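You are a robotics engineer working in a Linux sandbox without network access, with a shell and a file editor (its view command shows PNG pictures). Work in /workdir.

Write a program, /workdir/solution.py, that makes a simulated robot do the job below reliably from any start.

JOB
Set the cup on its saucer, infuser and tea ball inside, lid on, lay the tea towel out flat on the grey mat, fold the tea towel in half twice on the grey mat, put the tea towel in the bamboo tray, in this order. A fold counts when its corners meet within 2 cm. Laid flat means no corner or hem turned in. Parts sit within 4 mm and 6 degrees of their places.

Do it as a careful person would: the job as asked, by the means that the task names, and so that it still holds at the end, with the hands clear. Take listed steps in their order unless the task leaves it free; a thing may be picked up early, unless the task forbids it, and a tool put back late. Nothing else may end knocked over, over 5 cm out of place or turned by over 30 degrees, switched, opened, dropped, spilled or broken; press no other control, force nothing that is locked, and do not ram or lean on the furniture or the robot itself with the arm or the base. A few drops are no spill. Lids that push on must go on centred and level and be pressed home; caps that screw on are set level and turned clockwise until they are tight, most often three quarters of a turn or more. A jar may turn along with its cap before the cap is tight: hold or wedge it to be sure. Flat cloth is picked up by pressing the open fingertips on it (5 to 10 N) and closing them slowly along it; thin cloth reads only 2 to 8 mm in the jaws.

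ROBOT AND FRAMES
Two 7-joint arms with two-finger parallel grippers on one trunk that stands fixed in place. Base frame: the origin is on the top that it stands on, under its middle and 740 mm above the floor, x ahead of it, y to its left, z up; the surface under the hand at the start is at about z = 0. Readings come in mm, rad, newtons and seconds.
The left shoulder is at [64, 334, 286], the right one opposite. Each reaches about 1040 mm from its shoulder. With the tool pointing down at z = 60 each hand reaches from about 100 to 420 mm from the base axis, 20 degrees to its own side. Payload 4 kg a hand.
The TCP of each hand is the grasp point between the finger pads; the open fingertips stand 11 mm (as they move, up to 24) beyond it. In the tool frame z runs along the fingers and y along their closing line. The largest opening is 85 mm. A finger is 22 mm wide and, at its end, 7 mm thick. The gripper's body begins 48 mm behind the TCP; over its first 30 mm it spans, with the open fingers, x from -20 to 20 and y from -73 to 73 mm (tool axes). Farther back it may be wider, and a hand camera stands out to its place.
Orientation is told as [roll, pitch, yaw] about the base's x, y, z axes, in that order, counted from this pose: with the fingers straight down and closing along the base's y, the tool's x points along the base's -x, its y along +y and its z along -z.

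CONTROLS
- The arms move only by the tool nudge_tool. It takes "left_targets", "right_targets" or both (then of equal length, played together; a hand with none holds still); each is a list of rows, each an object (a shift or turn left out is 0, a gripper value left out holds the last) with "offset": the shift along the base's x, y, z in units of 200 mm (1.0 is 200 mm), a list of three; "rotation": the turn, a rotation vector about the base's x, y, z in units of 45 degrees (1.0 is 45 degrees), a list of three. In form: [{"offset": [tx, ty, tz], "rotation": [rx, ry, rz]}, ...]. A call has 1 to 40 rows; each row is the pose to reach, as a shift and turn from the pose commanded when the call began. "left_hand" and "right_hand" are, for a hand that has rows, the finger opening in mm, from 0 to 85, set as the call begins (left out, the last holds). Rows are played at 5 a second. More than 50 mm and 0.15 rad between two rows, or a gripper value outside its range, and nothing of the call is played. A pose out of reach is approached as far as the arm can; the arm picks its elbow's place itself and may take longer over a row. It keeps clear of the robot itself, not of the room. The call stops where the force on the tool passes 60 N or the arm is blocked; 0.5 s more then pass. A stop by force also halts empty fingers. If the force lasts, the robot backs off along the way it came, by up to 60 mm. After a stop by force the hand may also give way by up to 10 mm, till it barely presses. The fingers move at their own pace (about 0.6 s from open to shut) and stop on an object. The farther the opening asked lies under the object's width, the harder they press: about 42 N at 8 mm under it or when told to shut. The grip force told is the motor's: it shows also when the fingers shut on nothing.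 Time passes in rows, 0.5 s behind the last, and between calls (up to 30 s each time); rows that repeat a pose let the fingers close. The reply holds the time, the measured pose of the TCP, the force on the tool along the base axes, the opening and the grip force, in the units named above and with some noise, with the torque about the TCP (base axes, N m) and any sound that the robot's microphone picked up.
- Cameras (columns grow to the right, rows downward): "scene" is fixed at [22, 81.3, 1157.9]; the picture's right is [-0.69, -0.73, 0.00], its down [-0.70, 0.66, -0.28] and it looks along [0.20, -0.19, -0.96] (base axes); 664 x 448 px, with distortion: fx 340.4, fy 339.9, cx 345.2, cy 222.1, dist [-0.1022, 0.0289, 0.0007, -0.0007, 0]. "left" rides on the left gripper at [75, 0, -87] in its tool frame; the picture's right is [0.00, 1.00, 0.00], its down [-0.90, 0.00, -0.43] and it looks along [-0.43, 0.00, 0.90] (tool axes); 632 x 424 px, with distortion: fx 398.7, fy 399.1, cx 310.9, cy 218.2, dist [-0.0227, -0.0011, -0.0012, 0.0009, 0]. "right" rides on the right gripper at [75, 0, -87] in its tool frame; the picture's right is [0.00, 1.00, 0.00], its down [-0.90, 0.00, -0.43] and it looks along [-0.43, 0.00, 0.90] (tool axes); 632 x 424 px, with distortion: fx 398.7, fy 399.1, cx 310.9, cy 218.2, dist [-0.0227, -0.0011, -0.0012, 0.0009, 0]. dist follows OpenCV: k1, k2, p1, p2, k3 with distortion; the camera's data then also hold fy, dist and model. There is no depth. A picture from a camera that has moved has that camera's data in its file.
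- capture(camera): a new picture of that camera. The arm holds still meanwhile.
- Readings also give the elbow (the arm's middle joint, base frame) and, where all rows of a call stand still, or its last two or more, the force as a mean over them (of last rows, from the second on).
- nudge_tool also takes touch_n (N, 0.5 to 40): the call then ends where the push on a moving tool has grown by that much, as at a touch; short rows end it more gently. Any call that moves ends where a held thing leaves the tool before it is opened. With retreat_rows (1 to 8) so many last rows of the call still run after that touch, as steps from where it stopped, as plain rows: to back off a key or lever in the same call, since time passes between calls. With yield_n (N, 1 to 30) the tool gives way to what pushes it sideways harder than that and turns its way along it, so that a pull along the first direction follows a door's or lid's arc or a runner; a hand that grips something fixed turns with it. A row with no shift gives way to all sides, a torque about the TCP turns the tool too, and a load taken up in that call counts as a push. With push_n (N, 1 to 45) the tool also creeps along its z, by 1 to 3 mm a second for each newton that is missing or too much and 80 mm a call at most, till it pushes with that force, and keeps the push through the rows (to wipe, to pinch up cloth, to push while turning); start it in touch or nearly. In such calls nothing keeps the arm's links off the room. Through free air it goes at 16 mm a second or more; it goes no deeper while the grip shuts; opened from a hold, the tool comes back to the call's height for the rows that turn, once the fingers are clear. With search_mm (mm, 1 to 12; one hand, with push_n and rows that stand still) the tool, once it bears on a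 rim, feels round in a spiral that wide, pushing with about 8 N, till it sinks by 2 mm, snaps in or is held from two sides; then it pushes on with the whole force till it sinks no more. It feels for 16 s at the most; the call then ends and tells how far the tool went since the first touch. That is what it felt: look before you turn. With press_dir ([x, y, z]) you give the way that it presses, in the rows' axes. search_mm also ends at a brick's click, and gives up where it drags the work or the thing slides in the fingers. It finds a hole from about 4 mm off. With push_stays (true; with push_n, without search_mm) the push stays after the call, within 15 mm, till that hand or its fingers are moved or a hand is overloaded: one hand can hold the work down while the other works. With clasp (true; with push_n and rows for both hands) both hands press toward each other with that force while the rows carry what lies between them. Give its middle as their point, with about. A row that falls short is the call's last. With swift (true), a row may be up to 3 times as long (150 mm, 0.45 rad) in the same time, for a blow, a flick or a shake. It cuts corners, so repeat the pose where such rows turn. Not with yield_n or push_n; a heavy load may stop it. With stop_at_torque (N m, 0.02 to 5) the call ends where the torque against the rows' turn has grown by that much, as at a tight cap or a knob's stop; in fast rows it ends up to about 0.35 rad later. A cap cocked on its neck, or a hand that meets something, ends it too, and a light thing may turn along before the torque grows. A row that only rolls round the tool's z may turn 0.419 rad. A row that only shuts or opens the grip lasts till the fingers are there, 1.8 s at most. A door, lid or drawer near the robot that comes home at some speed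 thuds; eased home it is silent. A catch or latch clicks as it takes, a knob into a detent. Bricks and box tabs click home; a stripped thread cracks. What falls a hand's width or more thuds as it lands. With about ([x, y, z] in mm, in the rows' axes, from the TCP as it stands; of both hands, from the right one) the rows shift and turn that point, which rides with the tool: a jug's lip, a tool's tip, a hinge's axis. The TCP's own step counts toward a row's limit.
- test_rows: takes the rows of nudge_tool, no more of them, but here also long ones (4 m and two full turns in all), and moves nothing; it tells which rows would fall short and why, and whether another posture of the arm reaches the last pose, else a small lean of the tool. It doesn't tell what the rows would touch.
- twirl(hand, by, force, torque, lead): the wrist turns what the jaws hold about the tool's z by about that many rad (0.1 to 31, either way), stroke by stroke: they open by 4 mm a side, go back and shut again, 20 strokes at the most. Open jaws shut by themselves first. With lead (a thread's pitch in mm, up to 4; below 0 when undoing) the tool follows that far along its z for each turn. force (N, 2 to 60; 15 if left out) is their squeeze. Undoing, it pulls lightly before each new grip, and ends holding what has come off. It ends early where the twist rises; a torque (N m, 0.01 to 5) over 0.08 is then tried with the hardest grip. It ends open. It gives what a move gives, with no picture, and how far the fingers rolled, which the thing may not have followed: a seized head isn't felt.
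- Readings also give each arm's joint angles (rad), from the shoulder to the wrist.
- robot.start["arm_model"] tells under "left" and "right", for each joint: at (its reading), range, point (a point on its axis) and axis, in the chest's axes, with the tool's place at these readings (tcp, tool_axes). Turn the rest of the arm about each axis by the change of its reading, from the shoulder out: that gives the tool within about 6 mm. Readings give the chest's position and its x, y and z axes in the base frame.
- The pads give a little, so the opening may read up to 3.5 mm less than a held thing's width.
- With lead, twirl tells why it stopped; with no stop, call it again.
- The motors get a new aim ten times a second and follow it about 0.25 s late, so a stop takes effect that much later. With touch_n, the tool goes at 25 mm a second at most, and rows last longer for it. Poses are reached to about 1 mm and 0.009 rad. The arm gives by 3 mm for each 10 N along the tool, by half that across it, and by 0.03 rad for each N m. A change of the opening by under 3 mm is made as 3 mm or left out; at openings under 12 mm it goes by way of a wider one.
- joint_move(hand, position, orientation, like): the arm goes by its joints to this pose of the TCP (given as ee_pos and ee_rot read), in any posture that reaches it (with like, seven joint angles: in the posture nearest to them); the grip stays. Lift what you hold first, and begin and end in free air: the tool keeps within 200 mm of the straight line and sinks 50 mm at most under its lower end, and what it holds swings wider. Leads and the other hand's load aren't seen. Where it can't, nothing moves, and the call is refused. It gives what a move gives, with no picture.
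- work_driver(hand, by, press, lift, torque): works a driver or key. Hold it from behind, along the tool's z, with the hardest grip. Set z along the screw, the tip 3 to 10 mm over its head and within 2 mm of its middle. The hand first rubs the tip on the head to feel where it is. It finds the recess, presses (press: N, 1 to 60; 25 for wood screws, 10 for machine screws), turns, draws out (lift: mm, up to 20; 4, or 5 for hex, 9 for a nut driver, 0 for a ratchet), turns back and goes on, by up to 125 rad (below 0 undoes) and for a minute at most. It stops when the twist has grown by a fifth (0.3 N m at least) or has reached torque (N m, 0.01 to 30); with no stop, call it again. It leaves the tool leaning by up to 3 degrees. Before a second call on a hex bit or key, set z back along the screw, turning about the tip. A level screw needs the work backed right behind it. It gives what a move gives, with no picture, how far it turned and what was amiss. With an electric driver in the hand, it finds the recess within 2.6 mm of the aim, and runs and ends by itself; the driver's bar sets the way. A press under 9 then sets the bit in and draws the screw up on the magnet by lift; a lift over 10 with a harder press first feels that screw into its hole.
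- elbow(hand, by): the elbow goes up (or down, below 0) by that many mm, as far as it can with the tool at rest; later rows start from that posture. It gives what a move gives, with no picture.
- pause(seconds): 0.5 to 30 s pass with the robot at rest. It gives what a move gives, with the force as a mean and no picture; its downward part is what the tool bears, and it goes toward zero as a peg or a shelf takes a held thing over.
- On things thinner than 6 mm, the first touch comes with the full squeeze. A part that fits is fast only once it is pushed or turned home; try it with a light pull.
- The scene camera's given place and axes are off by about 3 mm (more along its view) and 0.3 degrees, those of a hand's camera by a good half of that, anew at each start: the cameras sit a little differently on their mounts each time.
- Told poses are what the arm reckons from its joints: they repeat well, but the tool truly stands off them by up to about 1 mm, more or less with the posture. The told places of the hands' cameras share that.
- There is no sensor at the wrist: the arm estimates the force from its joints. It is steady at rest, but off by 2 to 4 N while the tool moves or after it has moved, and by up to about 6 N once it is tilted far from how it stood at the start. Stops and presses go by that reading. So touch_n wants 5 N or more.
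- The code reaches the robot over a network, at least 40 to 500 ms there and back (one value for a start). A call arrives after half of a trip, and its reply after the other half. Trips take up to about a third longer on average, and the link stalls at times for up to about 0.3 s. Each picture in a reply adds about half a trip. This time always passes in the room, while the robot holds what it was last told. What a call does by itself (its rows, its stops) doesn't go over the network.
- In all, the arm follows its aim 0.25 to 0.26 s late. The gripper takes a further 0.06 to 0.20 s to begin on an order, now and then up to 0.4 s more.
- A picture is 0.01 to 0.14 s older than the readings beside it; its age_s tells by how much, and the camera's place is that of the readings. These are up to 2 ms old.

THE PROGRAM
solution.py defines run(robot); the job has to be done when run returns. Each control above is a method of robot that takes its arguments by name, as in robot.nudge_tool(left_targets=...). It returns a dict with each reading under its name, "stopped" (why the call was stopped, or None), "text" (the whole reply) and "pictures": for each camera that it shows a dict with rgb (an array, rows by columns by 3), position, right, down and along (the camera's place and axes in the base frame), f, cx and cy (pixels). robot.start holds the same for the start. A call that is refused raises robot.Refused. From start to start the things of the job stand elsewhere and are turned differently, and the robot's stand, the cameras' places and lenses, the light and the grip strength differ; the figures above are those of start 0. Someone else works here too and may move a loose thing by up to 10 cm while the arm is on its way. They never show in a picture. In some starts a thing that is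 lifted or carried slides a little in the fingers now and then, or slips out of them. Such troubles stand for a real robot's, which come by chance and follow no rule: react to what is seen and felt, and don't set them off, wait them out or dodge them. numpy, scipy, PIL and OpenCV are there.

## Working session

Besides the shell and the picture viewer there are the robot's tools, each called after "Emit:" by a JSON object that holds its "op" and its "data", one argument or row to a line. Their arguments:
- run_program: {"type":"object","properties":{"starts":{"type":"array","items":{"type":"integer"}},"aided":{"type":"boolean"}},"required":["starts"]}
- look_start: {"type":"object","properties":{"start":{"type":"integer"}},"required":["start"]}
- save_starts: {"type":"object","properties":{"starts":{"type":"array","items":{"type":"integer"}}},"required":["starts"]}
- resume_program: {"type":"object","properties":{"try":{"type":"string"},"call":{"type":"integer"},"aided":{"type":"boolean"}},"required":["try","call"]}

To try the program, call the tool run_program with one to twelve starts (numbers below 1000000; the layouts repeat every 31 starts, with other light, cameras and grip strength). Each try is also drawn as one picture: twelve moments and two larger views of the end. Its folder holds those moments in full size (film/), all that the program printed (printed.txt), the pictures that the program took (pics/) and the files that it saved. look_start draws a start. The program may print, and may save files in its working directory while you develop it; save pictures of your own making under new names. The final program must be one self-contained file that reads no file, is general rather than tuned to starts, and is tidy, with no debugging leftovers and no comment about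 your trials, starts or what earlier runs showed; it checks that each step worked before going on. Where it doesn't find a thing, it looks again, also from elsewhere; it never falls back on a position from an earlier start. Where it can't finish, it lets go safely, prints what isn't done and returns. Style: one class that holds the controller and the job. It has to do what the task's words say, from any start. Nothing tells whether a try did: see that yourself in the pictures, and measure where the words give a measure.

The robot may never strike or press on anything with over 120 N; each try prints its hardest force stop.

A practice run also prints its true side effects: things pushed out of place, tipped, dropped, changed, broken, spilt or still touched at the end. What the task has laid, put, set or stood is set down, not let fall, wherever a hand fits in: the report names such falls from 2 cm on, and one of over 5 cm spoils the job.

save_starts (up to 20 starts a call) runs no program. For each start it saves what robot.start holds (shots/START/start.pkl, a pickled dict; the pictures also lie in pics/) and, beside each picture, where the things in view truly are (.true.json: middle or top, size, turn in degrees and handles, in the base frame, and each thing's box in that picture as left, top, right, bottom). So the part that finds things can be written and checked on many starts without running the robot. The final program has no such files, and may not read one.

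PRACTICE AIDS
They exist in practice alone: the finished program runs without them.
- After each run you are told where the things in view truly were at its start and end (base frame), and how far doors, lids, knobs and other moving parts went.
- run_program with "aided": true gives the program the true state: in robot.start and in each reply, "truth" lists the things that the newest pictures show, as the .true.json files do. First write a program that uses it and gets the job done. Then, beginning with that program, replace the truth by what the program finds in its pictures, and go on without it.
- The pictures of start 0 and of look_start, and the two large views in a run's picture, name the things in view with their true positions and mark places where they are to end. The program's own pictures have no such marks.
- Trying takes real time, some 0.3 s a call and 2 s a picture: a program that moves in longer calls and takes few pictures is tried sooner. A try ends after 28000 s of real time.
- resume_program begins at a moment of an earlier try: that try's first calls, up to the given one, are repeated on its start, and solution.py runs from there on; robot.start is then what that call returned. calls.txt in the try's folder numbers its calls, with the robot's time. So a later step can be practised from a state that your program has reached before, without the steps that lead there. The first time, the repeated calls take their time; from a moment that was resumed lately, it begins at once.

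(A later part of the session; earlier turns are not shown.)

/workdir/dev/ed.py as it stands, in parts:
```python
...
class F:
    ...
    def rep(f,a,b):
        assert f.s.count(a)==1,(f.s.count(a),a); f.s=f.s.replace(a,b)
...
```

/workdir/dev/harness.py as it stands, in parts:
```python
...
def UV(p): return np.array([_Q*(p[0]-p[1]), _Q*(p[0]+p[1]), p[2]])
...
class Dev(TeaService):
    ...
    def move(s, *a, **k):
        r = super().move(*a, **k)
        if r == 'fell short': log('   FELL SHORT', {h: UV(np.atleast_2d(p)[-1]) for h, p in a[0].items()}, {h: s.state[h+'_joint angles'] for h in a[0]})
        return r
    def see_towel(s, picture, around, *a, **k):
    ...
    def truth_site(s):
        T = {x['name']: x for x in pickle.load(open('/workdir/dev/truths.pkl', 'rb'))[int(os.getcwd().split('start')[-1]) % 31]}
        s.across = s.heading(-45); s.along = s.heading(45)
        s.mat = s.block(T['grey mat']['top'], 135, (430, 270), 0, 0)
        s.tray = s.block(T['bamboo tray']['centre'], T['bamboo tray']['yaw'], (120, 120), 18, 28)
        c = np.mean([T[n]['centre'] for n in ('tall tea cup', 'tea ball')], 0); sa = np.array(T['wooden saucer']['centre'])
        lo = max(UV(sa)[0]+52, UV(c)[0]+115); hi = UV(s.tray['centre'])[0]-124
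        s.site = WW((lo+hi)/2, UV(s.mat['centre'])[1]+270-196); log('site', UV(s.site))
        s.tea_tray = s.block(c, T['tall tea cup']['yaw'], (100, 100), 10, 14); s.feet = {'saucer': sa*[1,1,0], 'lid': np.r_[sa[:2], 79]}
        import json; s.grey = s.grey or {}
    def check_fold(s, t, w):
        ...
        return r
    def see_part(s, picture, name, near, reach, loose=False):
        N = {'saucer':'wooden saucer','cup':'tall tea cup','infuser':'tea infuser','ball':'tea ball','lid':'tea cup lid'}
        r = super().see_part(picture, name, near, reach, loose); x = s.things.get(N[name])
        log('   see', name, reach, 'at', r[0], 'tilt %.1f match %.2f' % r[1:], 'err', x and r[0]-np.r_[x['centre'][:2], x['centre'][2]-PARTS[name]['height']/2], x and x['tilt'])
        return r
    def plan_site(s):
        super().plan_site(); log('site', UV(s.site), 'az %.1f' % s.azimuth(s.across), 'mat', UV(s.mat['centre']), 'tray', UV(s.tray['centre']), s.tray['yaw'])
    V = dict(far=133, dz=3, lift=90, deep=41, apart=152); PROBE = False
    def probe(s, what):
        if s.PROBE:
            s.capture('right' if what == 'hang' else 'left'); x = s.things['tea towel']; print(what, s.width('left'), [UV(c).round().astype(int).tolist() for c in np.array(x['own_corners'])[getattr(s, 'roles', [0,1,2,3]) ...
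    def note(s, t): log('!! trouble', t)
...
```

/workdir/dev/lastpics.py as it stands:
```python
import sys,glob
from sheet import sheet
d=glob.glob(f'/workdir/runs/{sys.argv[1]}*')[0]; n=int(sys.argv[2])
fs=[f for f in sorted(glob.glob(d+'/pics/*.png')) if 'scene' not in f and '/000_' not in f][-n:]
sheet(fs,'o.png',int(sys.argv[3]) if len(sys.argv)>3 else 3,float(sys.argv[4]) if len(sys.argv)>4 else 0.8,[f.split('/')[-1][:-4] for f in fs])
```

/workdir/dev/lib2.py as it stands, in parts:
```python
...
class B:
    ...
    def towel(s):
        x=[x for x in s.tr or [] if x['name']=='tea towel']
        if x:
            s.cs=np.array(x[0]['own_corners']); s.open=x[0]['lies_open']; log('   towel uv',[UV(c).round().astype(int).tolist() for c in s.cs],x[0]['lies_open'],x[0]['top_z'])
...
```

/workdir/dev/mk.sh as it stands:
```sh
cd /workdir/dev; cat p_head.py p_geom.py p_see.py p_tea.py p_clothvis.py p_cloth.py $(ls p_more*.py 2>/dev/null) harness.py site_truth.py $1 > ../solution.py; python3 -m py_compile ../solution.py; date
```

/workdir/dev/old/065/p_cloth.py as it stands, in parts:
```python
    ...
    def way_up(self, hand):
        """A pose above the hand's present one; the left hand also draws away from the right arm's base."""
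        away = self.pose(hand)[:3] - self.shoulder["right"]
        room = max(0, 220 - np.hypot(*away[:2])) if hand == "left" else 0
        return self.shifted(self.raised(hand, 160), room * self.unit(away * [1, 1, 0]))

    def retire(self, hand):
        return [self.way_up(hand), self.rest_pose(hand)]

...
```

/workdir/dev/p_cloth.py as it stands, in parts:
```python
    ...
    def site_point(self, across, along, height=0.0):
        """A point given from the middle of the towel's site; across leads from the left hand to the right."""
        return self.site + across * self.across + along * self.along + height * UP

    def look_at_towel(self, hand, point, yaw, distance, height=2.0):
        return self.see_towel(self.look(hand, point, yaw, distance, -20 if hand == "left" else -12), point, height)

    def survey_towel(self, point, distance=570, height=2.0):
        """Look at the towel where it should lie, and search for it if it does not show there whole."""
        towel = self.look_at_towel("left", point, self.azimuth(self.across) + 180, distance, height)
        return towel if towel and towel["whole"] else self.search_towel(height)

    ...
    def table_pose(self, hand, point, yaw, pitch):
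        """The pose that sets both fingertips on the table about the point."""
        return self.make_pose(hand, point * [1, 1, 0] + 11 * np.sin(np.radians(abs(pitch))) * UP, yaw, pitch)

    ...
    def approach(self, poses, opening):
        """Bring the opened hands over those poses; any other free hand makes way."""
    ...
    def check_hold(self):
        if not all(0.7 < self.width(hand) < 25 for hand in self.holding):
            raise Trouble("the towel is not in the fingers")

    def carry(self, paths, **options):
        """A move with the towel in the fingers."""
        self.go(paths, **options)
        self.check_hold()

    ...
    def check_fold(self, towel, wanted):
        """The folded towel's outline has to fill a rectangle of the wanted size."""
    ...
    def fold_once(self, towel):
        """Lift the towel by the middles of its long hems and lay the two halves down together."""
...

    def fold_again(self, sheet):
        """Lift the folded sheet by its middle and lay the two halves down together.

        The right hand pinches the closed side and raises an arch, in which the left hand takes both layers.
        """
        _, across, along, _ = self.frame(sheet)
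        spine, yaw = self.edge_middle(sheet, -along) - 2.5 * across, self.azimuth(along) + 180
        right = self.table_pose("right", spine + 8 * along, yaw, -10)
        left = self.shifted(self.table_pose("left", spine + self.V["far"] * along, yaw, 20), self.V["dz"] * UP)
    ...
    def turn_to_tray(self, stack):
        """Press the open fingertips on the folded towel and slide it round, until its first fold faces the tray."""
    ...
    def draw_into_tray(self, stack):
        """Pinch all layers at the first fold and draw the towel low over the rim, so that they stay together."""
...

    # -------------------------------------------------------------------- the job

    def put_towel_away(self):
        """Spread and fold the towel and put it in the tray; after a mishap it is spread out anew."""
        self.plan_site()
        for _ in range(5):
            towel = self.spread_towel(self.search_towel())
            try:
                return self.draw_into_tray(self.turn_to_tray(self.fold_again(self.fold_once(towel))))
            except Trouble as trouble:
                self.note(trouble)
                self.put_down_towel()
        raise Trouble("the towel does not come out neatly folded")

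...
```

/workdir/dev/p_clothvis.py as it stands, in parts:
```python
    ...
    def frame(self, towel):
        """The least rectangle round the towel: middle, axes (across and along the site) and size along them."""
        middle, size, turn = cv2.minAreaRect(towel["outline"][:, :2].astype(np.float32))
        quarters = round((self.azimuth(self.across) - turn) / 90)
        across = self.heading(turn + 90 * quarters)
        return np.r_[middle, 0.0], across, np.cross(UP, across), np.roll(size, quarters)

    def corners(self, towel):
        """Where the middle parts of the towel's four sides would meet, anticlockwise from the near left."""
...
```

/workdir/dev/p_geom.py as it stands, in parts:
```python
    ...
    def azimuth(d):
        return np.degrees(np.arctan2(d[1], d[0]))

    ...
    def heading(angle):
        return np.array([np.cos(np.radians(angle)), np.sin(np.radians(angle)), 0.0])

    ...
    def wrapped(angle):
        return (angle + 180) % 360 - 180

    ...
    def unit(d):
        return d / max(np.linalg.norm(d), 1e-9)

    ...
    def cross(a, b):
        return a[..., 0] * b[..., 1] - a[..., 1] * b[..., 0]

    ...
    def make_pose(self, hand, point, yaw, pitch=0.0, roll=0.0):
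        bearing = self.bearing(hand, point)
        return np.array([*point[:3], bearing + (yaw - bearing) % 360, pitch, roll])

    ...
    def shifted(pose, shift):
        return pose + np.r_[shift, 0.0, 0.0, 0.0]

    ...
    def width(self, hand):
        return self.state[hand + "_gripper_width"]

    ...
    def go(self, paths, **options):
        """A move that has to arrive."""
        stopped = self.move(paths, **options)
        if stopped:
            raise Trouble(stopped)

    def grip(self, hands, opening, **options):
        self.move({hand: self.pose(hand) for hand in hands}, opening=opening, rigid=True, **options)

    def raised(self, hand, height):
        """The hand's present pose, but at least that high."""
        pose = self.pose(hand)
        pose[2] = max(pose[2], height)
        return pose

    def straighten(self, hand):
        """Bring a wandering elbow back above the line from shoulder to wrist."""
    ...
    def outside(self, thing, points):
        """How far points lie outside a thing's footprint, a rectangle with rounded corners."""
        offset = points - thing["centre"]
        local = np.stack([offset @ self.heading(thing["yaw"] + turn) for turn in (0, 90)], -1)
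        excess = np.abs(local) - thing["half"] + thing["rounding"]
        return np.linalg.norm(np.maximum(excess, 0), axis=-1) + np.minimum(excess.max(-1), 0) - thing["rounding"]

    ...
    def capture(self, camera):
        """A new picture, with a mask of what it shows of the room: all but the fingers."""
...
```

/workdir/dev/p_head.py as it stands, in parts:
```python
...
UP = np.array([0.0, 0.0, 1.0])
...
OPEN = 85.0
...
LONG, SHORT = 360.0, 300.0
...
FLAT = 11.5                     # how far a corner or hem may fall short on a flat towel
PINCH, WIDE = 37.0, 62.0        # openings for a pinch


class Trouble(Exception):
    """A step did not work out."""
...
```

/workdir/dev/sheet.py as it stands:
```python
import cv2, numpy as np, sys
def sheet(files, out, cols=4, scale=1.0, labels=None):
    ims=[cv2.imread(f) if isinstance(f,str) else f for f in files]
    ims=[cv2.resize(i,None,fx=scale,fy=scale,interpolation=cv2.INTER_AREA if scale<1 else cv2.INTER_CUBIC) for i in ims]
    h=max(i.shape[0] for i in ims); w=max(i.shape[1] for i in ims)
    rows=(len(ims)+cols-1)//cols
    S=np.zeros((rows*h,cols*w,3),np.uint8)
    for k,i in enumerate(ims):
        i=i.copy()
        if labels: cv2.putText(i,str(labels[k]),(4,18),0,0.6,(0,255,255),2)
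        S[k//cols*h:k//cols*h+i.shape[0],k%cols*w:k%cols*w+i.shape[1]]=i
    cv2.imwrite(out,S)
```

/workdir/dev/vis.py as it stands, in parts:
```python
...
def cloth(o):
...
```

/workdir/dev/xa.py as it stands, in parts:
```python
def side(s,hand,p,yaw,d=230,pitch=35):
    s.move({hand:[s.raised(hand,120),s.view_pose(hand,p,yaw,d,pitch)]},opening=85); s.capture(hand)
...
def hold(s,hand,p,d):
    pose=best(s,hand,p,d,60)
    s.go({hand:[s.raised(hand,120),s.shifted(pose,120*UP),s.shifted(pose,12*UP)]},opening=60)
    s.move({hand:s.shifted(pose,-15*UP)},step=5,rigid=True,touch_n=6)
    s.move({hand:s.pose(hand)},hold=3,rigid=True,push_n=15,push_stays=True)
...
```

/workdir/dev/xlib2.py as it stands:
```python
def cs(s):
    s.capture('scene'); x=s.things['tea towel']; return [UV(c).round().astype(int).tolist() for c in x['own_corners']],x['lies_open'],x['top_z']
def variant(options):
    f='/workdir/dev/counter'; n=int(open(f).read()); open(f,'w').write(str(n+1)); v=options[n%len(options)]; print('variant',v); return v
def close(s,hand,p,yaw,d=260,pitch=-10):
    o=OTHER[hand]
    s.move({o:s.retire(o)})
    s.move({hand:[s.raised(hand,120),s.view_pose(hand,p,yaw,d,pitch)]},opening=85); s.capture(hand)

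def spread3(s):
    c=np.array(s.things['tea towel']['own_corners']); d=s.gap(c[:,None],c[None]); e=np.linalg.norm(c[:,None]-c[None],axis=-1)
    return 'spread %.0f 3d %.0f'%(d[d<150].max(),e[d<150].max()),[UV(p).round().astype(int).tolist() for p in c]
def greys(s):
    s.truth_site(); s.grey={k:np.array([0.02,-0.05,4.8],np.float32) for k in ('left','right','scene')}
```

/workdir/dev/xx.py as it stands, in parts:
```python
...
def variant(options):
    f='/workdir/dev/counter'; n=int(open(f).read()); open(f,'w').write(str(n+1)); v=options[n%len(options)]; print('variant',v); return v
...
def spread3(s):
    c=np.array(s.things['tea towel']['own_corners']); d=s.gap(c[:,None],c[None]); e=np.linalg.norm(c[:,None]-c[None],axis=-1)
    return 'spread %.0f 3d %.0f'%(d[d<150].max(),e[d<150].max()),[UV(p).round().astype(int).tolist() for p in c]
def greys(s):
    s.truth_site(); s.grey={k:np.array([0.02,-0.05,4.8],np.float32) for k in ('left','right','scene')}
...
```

View /workdir/dev/o.png

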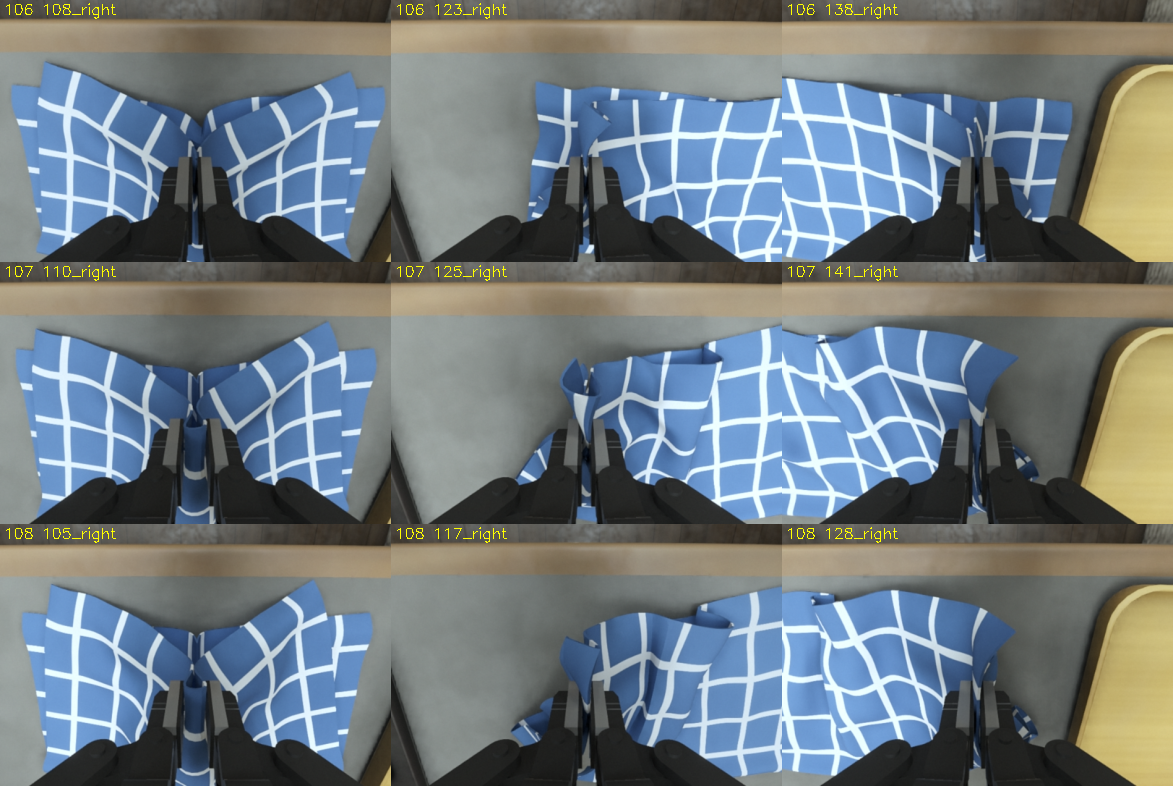

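```bash
cd /workdir/runs; for d in 06[5-9]* 07* 08[0-2]* 08[4-9]* 09[0-5]*; do if [ -s $d/printed.txt ]; then echo "== $d"; grep -E "variant|^w |spread|EXC" $d/printed.txt | cut -c1-150 | head -4; fi; done 2>/dev/null | head -120
```

```text
== 065_start18
== 065_start24
== 065_start30
EXC ne 953, in mv
== 066_start101
== 066_start109
== 066_start110
== 066_start114
== 066_start117
== 066_start123
EXC (x, (str, int, float))]); r = f(s, *a, **k)
== 066_start18
== 066_start23
== 066_start24
== 066_start30
== 066_start93
== 066_start96
== 067_start1
variant {}
w 5.6 3.5 ([[294, 245, 2], [487, 247, 1], [496, 242, 1], [296, 245, 1]], 0.31, 104.0)
('spread 13 3d 14', [[420, 280, 1], [419, 280, 5], [431, 276, 9], [425, 279, 3]]) [156.1 179. ] 16.0
== 068_start1
variant {}
EXC = s.frame(stack)
== 069_start1
variant {}
w 10.4 ([[410, 280, 1], [408, 279, 5], [419, 276, 10], [416, 279, 3]], 0.25, 19.0)
('spread 129 3d 129', [[624, 269, 5], [658, 289, 15], [513, 203, 1], [510, 163, 2]]) [280.8 155.2] 49.0 53.612115669861595
== 070_start1
variant ('to_tray', {'inside': 22, 'W': 62})
w 3.2 ([[404, 279, 1], [402, 279, 5], [414, 275, 8], [409, 278, 3]], 0.22, 30.0)
('spread 52 3d 52', [[624, 284, 7], [676, 283, 5], [648, 287, 5], [629, 285, 5]]) [161.8 179.3] 36.0 -16.44435814908539
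== 071_start1
variant ('by_apex', {})
w 4.0 ([[404, 263, 1], [403, 263, 5], [414, 259, 9], [410, 262, 3]], 0.24, 20.0) 223.79341210945
('spread 59 3d 59', [[595, 178, 6], [628, 160, 7], [636, 136, 8], [602, 161, 5]]) [200.7 167.8] 28.0 -7.077828500123772
== 072_start1
variant ('to_tray', {'inside': 22, 'W': 62})
w 3.2 ([[403, 281, 1], [400, 281, 5], [414, 278, 8], [409, 280, 2]], 0.23, 32.0)
('spread 52 3d 52', [[718, 130, 5], [767, 150, 10], [756, 138, 7], [756, 128, 5]]) [166.9 150.8] 35.0 -32.46893251623921
== 073_start1
variant ('to_tray', {'inside': 17, 'W': 52, 'off': 15})
w 4.5 ([[405, 284, 1], [397, 284, 5], [415, 281, 10], [411, 282, 3]], 0.24, 38.0)
('spread 28 3d 29', [[786, 142, 6], [774, 157, 13], [779, 147, 12], [784, 131, 8]]) [179.9 154. ] 40.0 -22.101147609133477
== 074_start1
variant ('by_middle', {})
w 10.9 ([[414, 278, 1], [407, 274, 6], [417, 272, 4], [414, 276, 3]], 0.18, 35.0)
('spread 85 3d 85', [[493, 275, 3], [750, 218, 5], [541, 271, 1], [460, 244, 1]]) [255.1 182.6] 45.0 100.64378092581796
== 075_start1
variant ('by_middle', {'turn': 90})
w 6.7 ([[407, 247, 1], [409, 246, 7], [419, 245, 9], [412, 247, 3]], 0.14, 44.0)
('spread 55 3d 55', [[748, 201, 5], [742, 256, 5], [752, 256, 5], [750, 212, 5]]) [152.3 146.1] 60.0 -41.53533550112144
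== 076_start1
variant ('by_two', {})
w 7.2 ([[413, 274, 2], [411, 269, 6], [421, 267, 8], [417, 273, 3]], 0.24, 32.0)
w 11.2 ([[411, 272, 2], [408, 267, 5], [420, 264, 4], [415, 271, 3]], 0.23, 32.0)
('spread 113 3d 113', [[622, 248, 5], [626, 242, 7], [718, 308, 5], [704, 269, 15]]) [181.  218.9] 41.0 -1.1358820413723265
== 077_start1
EXC ht'),cs(s)); s.capture('right')
== 078_start1
variant ('tow', {'inside': 12, 'W': 44})
w 10.4 ([[373, 123, 1], [378, 124, 6], [365, 127, 10], [368, 125, 3]], 0.25, 19.0)
('spread 20 3d 20', [[618, 122, 6], [634, 117, 10], [615, 122, 15], [616, 121, 7]]) [149.9 178. ] 26.0 -24.723915358607243
== 079_start1
variant ('tow_apex', {})
w 2.4 ([[440, -106, 2], [443, -105, 6], [431, -103, 10], [435, -105, 3]], 0.26, 23.0)
('spread 22 3d 24', [[653, 98, 6], [651, 117, 11], [641, 116, 14], [646, 102, 10]]) [153.9 185.3] 30.0 -13.46008692641199
== 080_start1
variant {'inside': 7, 'W': 46, 'lengthwise': True, 'spread': True}
w 4.0 ([[377, 121, 1], [384, 120, 4], [368, 123, 6], [372, 122, 2]], 0.23, 26.0)
('spread 16 3d 18', [[641, 105, 5], [638, 99, 12], [627, 97, 11], [641, 96, 5]]) [146.6 179.2] 38.0 -17.88739427161518
== 081_start1
variant {'inside': 17, 'W': 52}
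w 3.5 ([[378, 123, 2], [388, 124, 6], [375, 127, 11], [373, 124, 3]], 0.23, 39.0)
('spread 21 3d 22', [[629, 108, 8], [649, 115, 11], [638, 115, 15], [633, 108, 10]]) [148.5 178.2] 29.0 -27.94918698653231
== 082_start1
variant {'inside': 12, 'W': 60, 'lengthwise': True, 'spread': True, 'off': -15}
w 6.7 ([[376, 120, 1], [379, 120, 4], [366, 122, 7], [371, 121, 2]], 0.22, 28.0)
('spread 14 3d 14', [[631, 102, 5], [638, 98, 9], [625, 98, 12], [624, 99, 7]]) [154.6 164.7] 33.0 -18.89077373988384
== 084_start1
variant {}
w 9.9 ([[438, 272, 1], [439, 265, 4], [448, 260, 4], [443, 262, 2]], 0.24, 25.0)
('spread 34 3d 34', [[523, 284, 1], [723, 245, 5], [711, 240, 10], [556, 278, 2]]) [256.9 187. ] 31.0 51.97430293071679
== 085_start1
variant {'inside': 14, 'W': 46, 'off': 15}
w 2.9 ([[443, 277, 2], [443, 265, 7], [452, 262, 2], [448, 276, 3]], 0.25, 30.0)
('spread 4 3d 5', [[500, 295, 3], [775, 284, 8], [779, 283, 5], [500, 292, 1]]) [274.7 188. ] 31.0 66.24111175280669
== 086_start1
variant {'off': -10}
w 6.1 ([[373, 117, 2], [385, 115, 4], [366, 119, 9], [368, 117, 3]], 0.24, 27.0)
('spread 39 3d 39', [[612, 136, 5], [641, 109, 5], [606, 124, 13], [607, 127, 8]]) [156.2 166.3] 39.0 -27.642627409351547
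== 087_start1
variant {'W': 38, 'off': -10, 'inside': 5, 'z': 70, 'pitch': 20}
w 2.9 ([[373, 117, 1], [385, 117, 5], [364, 118, 8], [368, 117, 3]], 0.25, 31.0)
('spread 56 3d 56', [[612, 151, 5], [655, 115, 5], [610, 103, 10], [610, 124, 5]]) [156.3 167.9] 45.0 -21.14227416800513
== 088_start35
== 089_start1
variant {}
w 10.9 4.400347998759003 ([[416, 278, 1], [419, 274, 5], [430, 269, 1], [421, 276, 1]], 0.23, 27.0)
('spread 128 3d 128', [[494, 295, 1], [700, 293, 5], [572, 301, 1], [486, 274, 1]]) [245.8 184.2] 46.0 91.91333298399994
== 090_start1
variant {}
w 4.0 2.8184065935218037 ([[421, 274, 1], [423, 267, 2], [430, 263, 1], [424, 260, 3]], 0.25, 30.0)
== 091_start1
variant {}
w 6.4 4.6017399783991095 ([[408, 269, 1], [395, 270, 29], [411, 274, 5], [412, 271, 3]], 0.18, 46.0)
('spread 57 3d 57', [[683, 154, 5], [740, 148, 5], [706, 143, 5], [686, 148, 5]]) [159.6 151.5] 47.0 -15.342253410382682
== 092_start1
variant {}
w 7.7 3.4011639854070808 ([[363, 274, 1], [364, 272, 6], [366, 284, 10], [364, 279, 3]], 0.23, 29.0)
('spread 9 3d 12', [[585, 269, 6], [587, 269, 11], [588, 278, 14], [588, 275, 7]]) [174.3 154.1] 23.0 -18.149979277418723
== 093_start35
EXC hifted(pose,100*UP),s.shifted(pose,15*UP),s.shifted(pose,z*UP)]},opening=0,hold=1)
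== 094_start35
EXC e 1335, in hold
== 095_start35
variant {'z': 3, 'W': 64, 'inn': 0}
EXC , line 1312, in run
```

```bash
cd /workdir/dev; python3 - <<'E'
from ed import F
s=open('p_cloth.py').read()
a=s.index('    def fold_again(self, sheet):'); b=s.index('    # -------------------------------------------------------------------- the job')
new='''    def aimed(self, key):
        """The left hand's pose for a key [x, y, z, swing, lean, turn].

        The fingers lean toward the robot, or that many degrees anticlockwise from there; turn rolls the
        hand about them, and at -90 and 90 one finger is above the other.
        """
        swing, lean, turn = key[3:]
        pose = self.make_pose("left", self.site, self.azimuth(-self.along))
        return np.r_[key[:3], pose[3] + swing + turn, lean * self.heading(-turn)[:2]]

    def aimed_path(self, *keys):
        """Close waypoints that lead the left hand on from the first key through the others."""
        path = []
        for start, end in zip(keys, keys[1:]):
            swing, lean, turn = end[3:] - start[3:]
            angle = np.linalg.norm([swing + turn, lean, np.radians(max(start[4], end[4])) * turn])
            path += list(np.linspace(start, end, 2 + int(angle / 7.5))[1:])
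        return [self.aimed(key) for key in path]

    def press(self, point, yaw, opening):
        """Set the right hand's open fingertips lightly on the cloth."""
        pose = self.table_pose("right", point, yaw, 0)
        self.go({"right": [self.raised("right", 70), self.shifted(pose, 70 * UP), self.shifted(pose, 16 * UP)]}, opening=opening)
        self.move({"right": self.shifted(pose, -25 * UP)}, step=5, rigid=True, touch_n=5)

    def take_by_faces(self, towel, inset, swing, depth):
        """Grip all layers of the folded towel at its hems, that far from its left side and that deep.

        The right hand slides the hems over the table's edge and stays pressed on the towel. The left hand's
        lower finger scoops them up from below and strokes them straight. Returns the left hand's key and
        where the towel's middle has come to.
        """
        middle, across, along, size = self.frame(towel)
        left = self.free_side + 25
        goal = self.site_point(left + size[0] / 2, self.edge + OVERHANG - size[1] / 2)

        def key(out, pad, opening=OPEN):
            """The lower pad at that height, with its tip that far outside the edge."""
            place = self.site_point(left + inset, self.edge + out - 13 * (opening / OPEN) ** 3, pad + opening / 2)
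            return np.r_[place, swing, 90, -90]

        upright = np.r_[self.site_point(left + inset, self.edge + 40, 220), swing, 0, -90]
        self.go({"left": [self.way_up("left"), self.aimed(upright)]}, opening=OPEN)
        self.straighten("left")
        self.holding.add("left")
        self.go({"left": self.aimed_path(upright, key(60, 40), key(45, -OVERHANG - 12))}, rigid=True)
        self.press(middle - 45 * along, self.azimuth(across) + 225, OPEN)
        slid = np.r_[(goal - 45 * self.along)[:2], self.pose("right")[2:]]
        slid[3] += self.wrapped(self.azimuth(self.across) - self.azimuth(across))
        self.go({"right": slid}, step=15, rigid=True, push_n=5)
        self.probe("slid")
        self.go({"left": self.aimed(key(-30, -OVERHANG - 12))}, step=10, rigid=True, touch_n=8)
        self.go({"left": [self.aimed(key(out, pad)) for out, pad in ((-30, -50), (0, -42), (12, -33))]}, step=6, rigid=True)
        self.probe("scooped")
        last = key(OVERHANG - depth, 1, 0)
        self.go({"left": self.aimed(key(OVERHANG - depth - 6, -3, 18))}, step=5, opening=18, rigid=True)
        self.go({"left": self.aimed(last)}, step=5, rigid=True)
        self.probe("level")
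        self.grip(["left"], 0, hold=1)
        self.probe("shut")
        self.check_hold()
        return last, goal

    def draw_back(self, key, middle):
        """Slide the sheet back onto the mat, turned a little; the left fingers come upright, which takes the curl out
        of the corner they hold. Returns their key."""
        across = self.heading(self.azimuth(self.across) + SLANT)
        along = np.cross(UP, across)
        reach = (SHORT / 2 * across + LONG / 4 * along) @ self.along
        goal = self.site_point((middle - self.site) @ self.across, self.mat_edge - 18 - reach)

        def moved(pose):
            offset = pose[:3] - middle
            return np.r_[goal + offset @ self.across * across + offset @ self.along * along + offset[2] * UP, pose[3] + SLANT, pose[4:]]

        steep = np.r_[key[:2], 9, key[3], 25, key[5]]
        self.carry({"left": self.aimed_path(key, steep)}, rigid=True)
        steep[4] = self.V["steep"]
        self.carry({"left": self.aimed(moved(steep)), "right": moved(self.pose("right"))}, step=14, rigid=True)
        return moved(steep), goal

    def fold_again(self, sheet):
        """Lay the sheet's left side on its right side.

        The left hand carries the two loose corners, the right hand the end of the first fold.
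        """
        key, middle = self.draw_back(*self.take_by_faces(sheet, 22, 0, self.V["depth"]))
        sheet = self.look_at_towel("right", middle + 30 * self.across, self.azimuth(self.across) + 260, 430, 4)
        if not sheet:
            raise Trouble("the folded towel is not to be seen")
        near_left, near_right, far_right, _ = self.corners(sheet)
        along = self.unit(far_right - near_right + np.cross(UP, near_right - near_left))
        across, middle = np.cross(along, UP), (near_left + near_right) / 2
        pinch = self.table_pose("right", near_left + 16 * across + 14 * along, self.azimuth(along) + 180, 0)
        self.approach({"right": pinch}, PINCH)
        self.holding.add("right")
        self.move({"right": self.shifted(pinch, -10 * UP)}, step=5, rigid=True, touch_n=6)
        self.move({"right": self.shifted(self.pose("right"), PINCH / 2 * across)}, step=10, opening=0, hold=1, rigid=True, push_n=8)
        self.check_hold()
        self.probe("pinched")

        def arc(start, share, height, beyond):
            """A place on the way from a point over the fold line to its mirror image."""
            radius = (middle - start[:3]) @ across
            return (start[:3] + (radius + beyond / 2) * (1 - np.cos(np.pi * share)) * across
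                    + (share * (height - start[2]) + np.sin(np.pi * share) * (0.8 * radius - 10)) * UP)

        right, shares = self.pose("right"), np.linspace(0, 1, 27)[1:]
        keys = [np.r_[arc(key, share, 15, self.V["beyond"]) - 3 * np.sin(np.pi * share) * along, key[3] + 8 * share,
                      np.interp(share, (0, 0.4), (key[4], 50)), -90 + 170 * share] for share in shares]
        self.carry({"left": [self.aimed(key) for key in keys],
                    "right": [np.r_[arc(right, share, 14, self.V["rbeyond"]), right[3:]] for share in shares]}, rigid=True)
        self.probe("over")
        self.grip(["right"], 25)
        self.holding.remove("right")
        self.move({"right": [self.shifted(self.pose("right"), ahead * across - 6 * UP) for ahead in (8, 38)]}, step=15)
        self.press(far_right - 35 * across - 90 * along, self.azimuth(across) + 200, 20)
        self.slip_off(keys[-1], 45 * along + 6 * UP)
        return self.check_fold(self.survey_towel(far_right - 75 * across - 90 * along, 400, 10), (SHORT / 2, LONG / 2))

    def slip_off(self, key, shift):
        """Open the left hand and draw its lower finger out from under the cloth, which the right hand holds down."""
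        self.grip(["left"], 16)
        self.holding.clear()
        self.move({"left": self.aimed(self.shifted(key, shift))}, step=12, rigid=True)
        self.probe("slipped")
        high = self.shifted(key, shift + 90 * UP)
        self.move({"left": self.aimed_path(key, high, np.r_[self.site_point(0, 200, 220), 0, 0, 0])}, rigid=True)

    # --------------------------------------------------- putting the towel away

    def lay_in_tray(self, stack):
        """Carry the folded towel by its hems and drape it into the bamboo tray from the far end."""
        turn = (self.tray["yaw"] - self.azimuth(self.across) + 45) % 90 - 45
        way = self.heading(self.azimuth(self.across) + turn)
        key, _ = self.take_by_faces(stack, self.frame(stack)[3][0] / 2, 10, 28)
        self.move({"right": self.retire("right")})
        keys = [np.r_[self.tray["centre"] + ahead * way + height * UP, key[3] + 90 + turn, lean, -90]
                for ahead, height, lean in ((0, 215, 80), (82, 205, 80), (78, 160, 80), (10, 90, 58), (-62, 22, 35))]
        lifted = self.shifted(key, 60 * UP - 20 * self.along), self.shifted(key, 215 * UP - 50 * self.along)
        self.carry({"left": self.aimed_path(key, *lifted, *keys[:2])}, step=25, hold=3, rigid=True)
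        self.probe("hung")
        self.carry({"left": self.aimed_path(*keys[1:])}, step=16, rigid=True)
        self.probe("draped")
        self.press(self.tray["centre"] + 15 * way, self.azimuth(way) + 180, 60)
        self.slip_off(keys[-1], 30 * UP - 28 * way)
        stack = self.look_at_towel("right", self.tray["centre"], self.azimuth(way) + 180, 370, 14)
        if self.outside(self.tray, self.check_fold(stack, (LONG / 2, SHORT / 2))["outline"]).max() > -4:
            raise Trouble("the towel lies on the tray's rim")

'''
s=s[:a]+new+s[b:]
s=s.replace("self.draw_into_tray(self.turn_to_tray(self.fold_again(self.fold_once(towel))))","self.lay_in_tray(self.fold_again(self.fold_once(towel)))")
open('p_cloth.py','w').write(s)
with F('p_head.py') as f:
    f.rep('''PINCH, WIDE = 37.0, 62.0        # openings for a pinch
''','''PINCH, WIDE = 37.0, 62.0        # openings for a pinch
OVERHANG = 55.0                 # how far the hems hang over the table's edge to be gripped by their faces
SLANT = 8.0                     # the towel's turn for the second fold, which keeps its end in the left hand's reach
''')
with F('harness.py') as f:
    f.rep("        import json; s.grey","        s.mat_edge = (s.mat['centre']-s.site)@s.along+270; s.edge = s.mat_edge+21; s.free_side = (s.tea_tray['centre']-s.site)@s.across+110\n        import json; s.grey")
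    f.rep("V = dict(far=133, dz=3, lift=90, deep=41, apart=152)","V = dict(steep=12, depth=22, beyond=0, rbeyond=0)")
    f.rep("s.capture('right' if what == 'hang' else 'left'); x = s.things['tea towel']; print(what, s.width('left'),","s.capture('right' if what in ('draped',) and 0 else 'left'); x = s.things['tea towel']; print(what, s.n, s.width('left'), UV(s.pose('left')).round(),")
E
cat > xg.py <<'E'
def experiment(s):
    greys(s); s.V=dict(s.V,**variant([dict()])); s.PROBE=True
    t=s.see_towel(s.capture('left'),s.site_point(0,85),6)
    t=s.fold_again(t); print(s.n,spread3(s),s.frame(t)[3])
    s.lay_in_tray(t); print(s.n,spread3(s))
E
cat xlib2.py xg.py > xx.py; bash mk.sh xx.py; echo 0 > counter
```

```text
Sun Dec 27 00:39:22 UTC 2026
```

Emit:
{"op": "resume_program", "data": {
  "try": "061_start1",
  "call": 71,
  "aided": true
}}

```text
start 1: the program ran to its end; ended at 335 s after 69 calls; force stops 0; side effects: none; picture: runs/109_start1/film.png
truly, at the start (base frame, mm): wooden saucer middle [117.0, -133.0, 8.0], turned -60.0 degrees; tall tea cup middle [160.0, 39.0, 39.0], turned 42.0 degrees; tea infuser middle [99.0, 108.0, 29.0], turned 42.0 degrees; tea ball middle [170.0, 171.0, 16.0], turned 42.0 degrees; tea cup lid middle [231.0, 103.0, 19.0], turned 42.0 degrees; tea towel middle [531.0, -667.0, 18.0], its own corners [[549.0, -780.0, 1.0], [497.0, -696.0, 3.0], [507.0, -511.0, 1.0], [498.0, -713.0, 6.0]], 20% lying open; grey mat top [300.0, -223.0, 0.0], turned 135.0 degrees; towel basket top [629.0, -344.0, 4.0], turned 134.0 degrees; bamboo tray middle [629.0, -344.0, 14.0], turned 134.0 degrees
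truly, at the end (base frame, mm): wooden saucer middle [117.0, -133.0, 8.0], turned -60.0 degrees; tall tea cup middle [160.0, 39.0, 39.0], turned 42.0 degrees; tea infuser middle [99.0, 108.0, 29.0], turned 42.0 degrees; tea ball middle [170.0, 171.0, 16.0], turned 42.0 degrees; tea cup lid middle [231.0, 103.0, 19.0], turned 42.0 degrees; tea towel middle [619.0, -345.0, 16.0], its own corners [[619.0, -233.0, 7.0], [628.0, -276.0, 5.0], [618.0, -268.0, 5.0], [620.0, -236.0, 15.0]], 23% lying open; towel basket top [628.0, -344.0, 4.0], turned 134.0 degrees; bamboo tray middle [628.0, -344.0, 14.0], turned 134.0 degrees; black tray middle [164.0, 103.0, 7.0], turned 132.0 degrees
truly, parts that move: brown carton back bottom flap turns from 90 (shut) to 0 (open) degrees: 0 at the start, 0 to 0 on the way, 0 at the end; brown carton right bottom flap turns from 90 (shut) to 0 (open) degrees: -0 at the start, -0 to -0 on the way, -0 at the end; brown carton back wall turns from 90 (shut) to 0 (open) degrees: 178 at the start, 178 to 178 on the way, 178 at the end; brown carton back top flap turns from 90 (shut) to 0 (open) degrees: 0 at the start, 0 to 0 on the way, 0 at the end; brown carton front bottom flap turns from 90 (shut) to 0 (open) degrees: 0 at the start, 0 to 0 on the way, 0 at the end
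variant {}
slid 7 85.1 [199. 378. -24.] [[186, 354, -45], [478, 351, -38], [483, 349, -36], [187, 341, -40]]
scooped 10 85.1 [199. 343.   9.] [[185, 379, -34], [476, 344, -39], [482, 342, -37], [185, 359, -32]]
level 13 17.9 [200. 379.   1.] [[191, 400, -6], [474, 345, -40], [479, 342, -38], [188, 375, -11]]
shut 15 2.9 [200. 379.   1.] [[190, 402, 1], [472, 344, -40], [478, 339, -38], [189, 373, 0]]
pinched 26 2.9 [191. 246.   9.] [[181, 249, 30], [459, 293, 2], [464, 291, 1], [180, 244, 5]]
over 29 2.9 [449. 278.  15.] [[451, 296, 30], [465, 293, 2], [470, 293, 1], [466, 276, 14]]
slipped 36 15.7 [443. 324.  21.] [[455, 309, 8], [458, 300, 2], [463, 299, 1], [463, 281, 28]]
40 ('spread 29 3d 34', [[455, 310, 8], [458, 300, 2], [463, 299, 1], [465, 282, 26]]) [147.1 187.3]
slid 46 85.1 [251. 377. -24.] [[321, 373, -38], [319, 354, -31], [323, 351, -30], [322, 381, -14]]
scooped 49 85.1 [252. 344.  10.] [[320, 375, -37], [317, 356, -31], [322, 351, -30], [321, 383, -11]]
level 52 18.4 [251. 372.   1.] [[317, 391, -21], [311, 373, -25], [315, 368, -26], [319, 391, -6]]
shut 54 4.8 [251. 372.   1.] [[320, 392, -20], [313, 378, -22], [315, 376, -23], [320, 392, 0]]
hung 58 4.8 [770. 201. 206.] [[738, 260, 182], [752, 262, 182], [746, 261, 180], [745, 268, 201]]
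draped 60 4.8 [626. 203.  22.] [[604, 274, 20], [638, 249, 5], [624, 247, 5], [614, 275, 32]]
slipped 65 15.7 [598. 203.  52.] [[602, 272, 7], [639, 250, 5], [626, 247, 5], [606, 272, 16]]
69 ('spread 44 3d 44', [[602, 273, 7], [639, 249, 5], [626, 247, 5], [605, 272, 15]])
```

```bash
cd /workdir/dev; python3 lastpics.py 109 17 5 0.5; grep -v cap ../runs/109_start1/log.txt | tail -n 8 | cut -c1-200
```

```text
#64 t=325.7  L[597.8 203.2  52.1] tw284 [-0. 35.] w15.7 F[ 0 -1  0]
#66 t=329.4  L[395.7 328.3 219.7] tw265 [ 0. -0.] w15.7 F[0 0 0]
#67 t=331.8  L[396.1 328.3 219.7] tw265 [ 0. -0.] w15.7 F[ 0 -1 -1] R[703.5 199.6 158.3] tw137 [0. 0.] w60.5 F[ 1 -1  0] E[447.  48. 587.]
#68 t=334.4  L[145.  463.2 240.7] tw180 [-0. -0.] w85.1 F[0 0 0] R[699.6 202.  241. ] tw136 [-12.  -1.] w85.1 F[ 1  0 -2] E[379.  23. 634.]
   seen 4 whole True area 0.209 [([607, 269], 0.74)]
   fold size [180.7 143.2] fill 0.873 at [687.1 199.5   0. ] az -43.2
   TRUE lay_in_tray spread 44 [[-13, 12, 13, -12], [-16, 20, 8, -13], [7, 5, 5, 15]] 0.23 34.0
real 585
```

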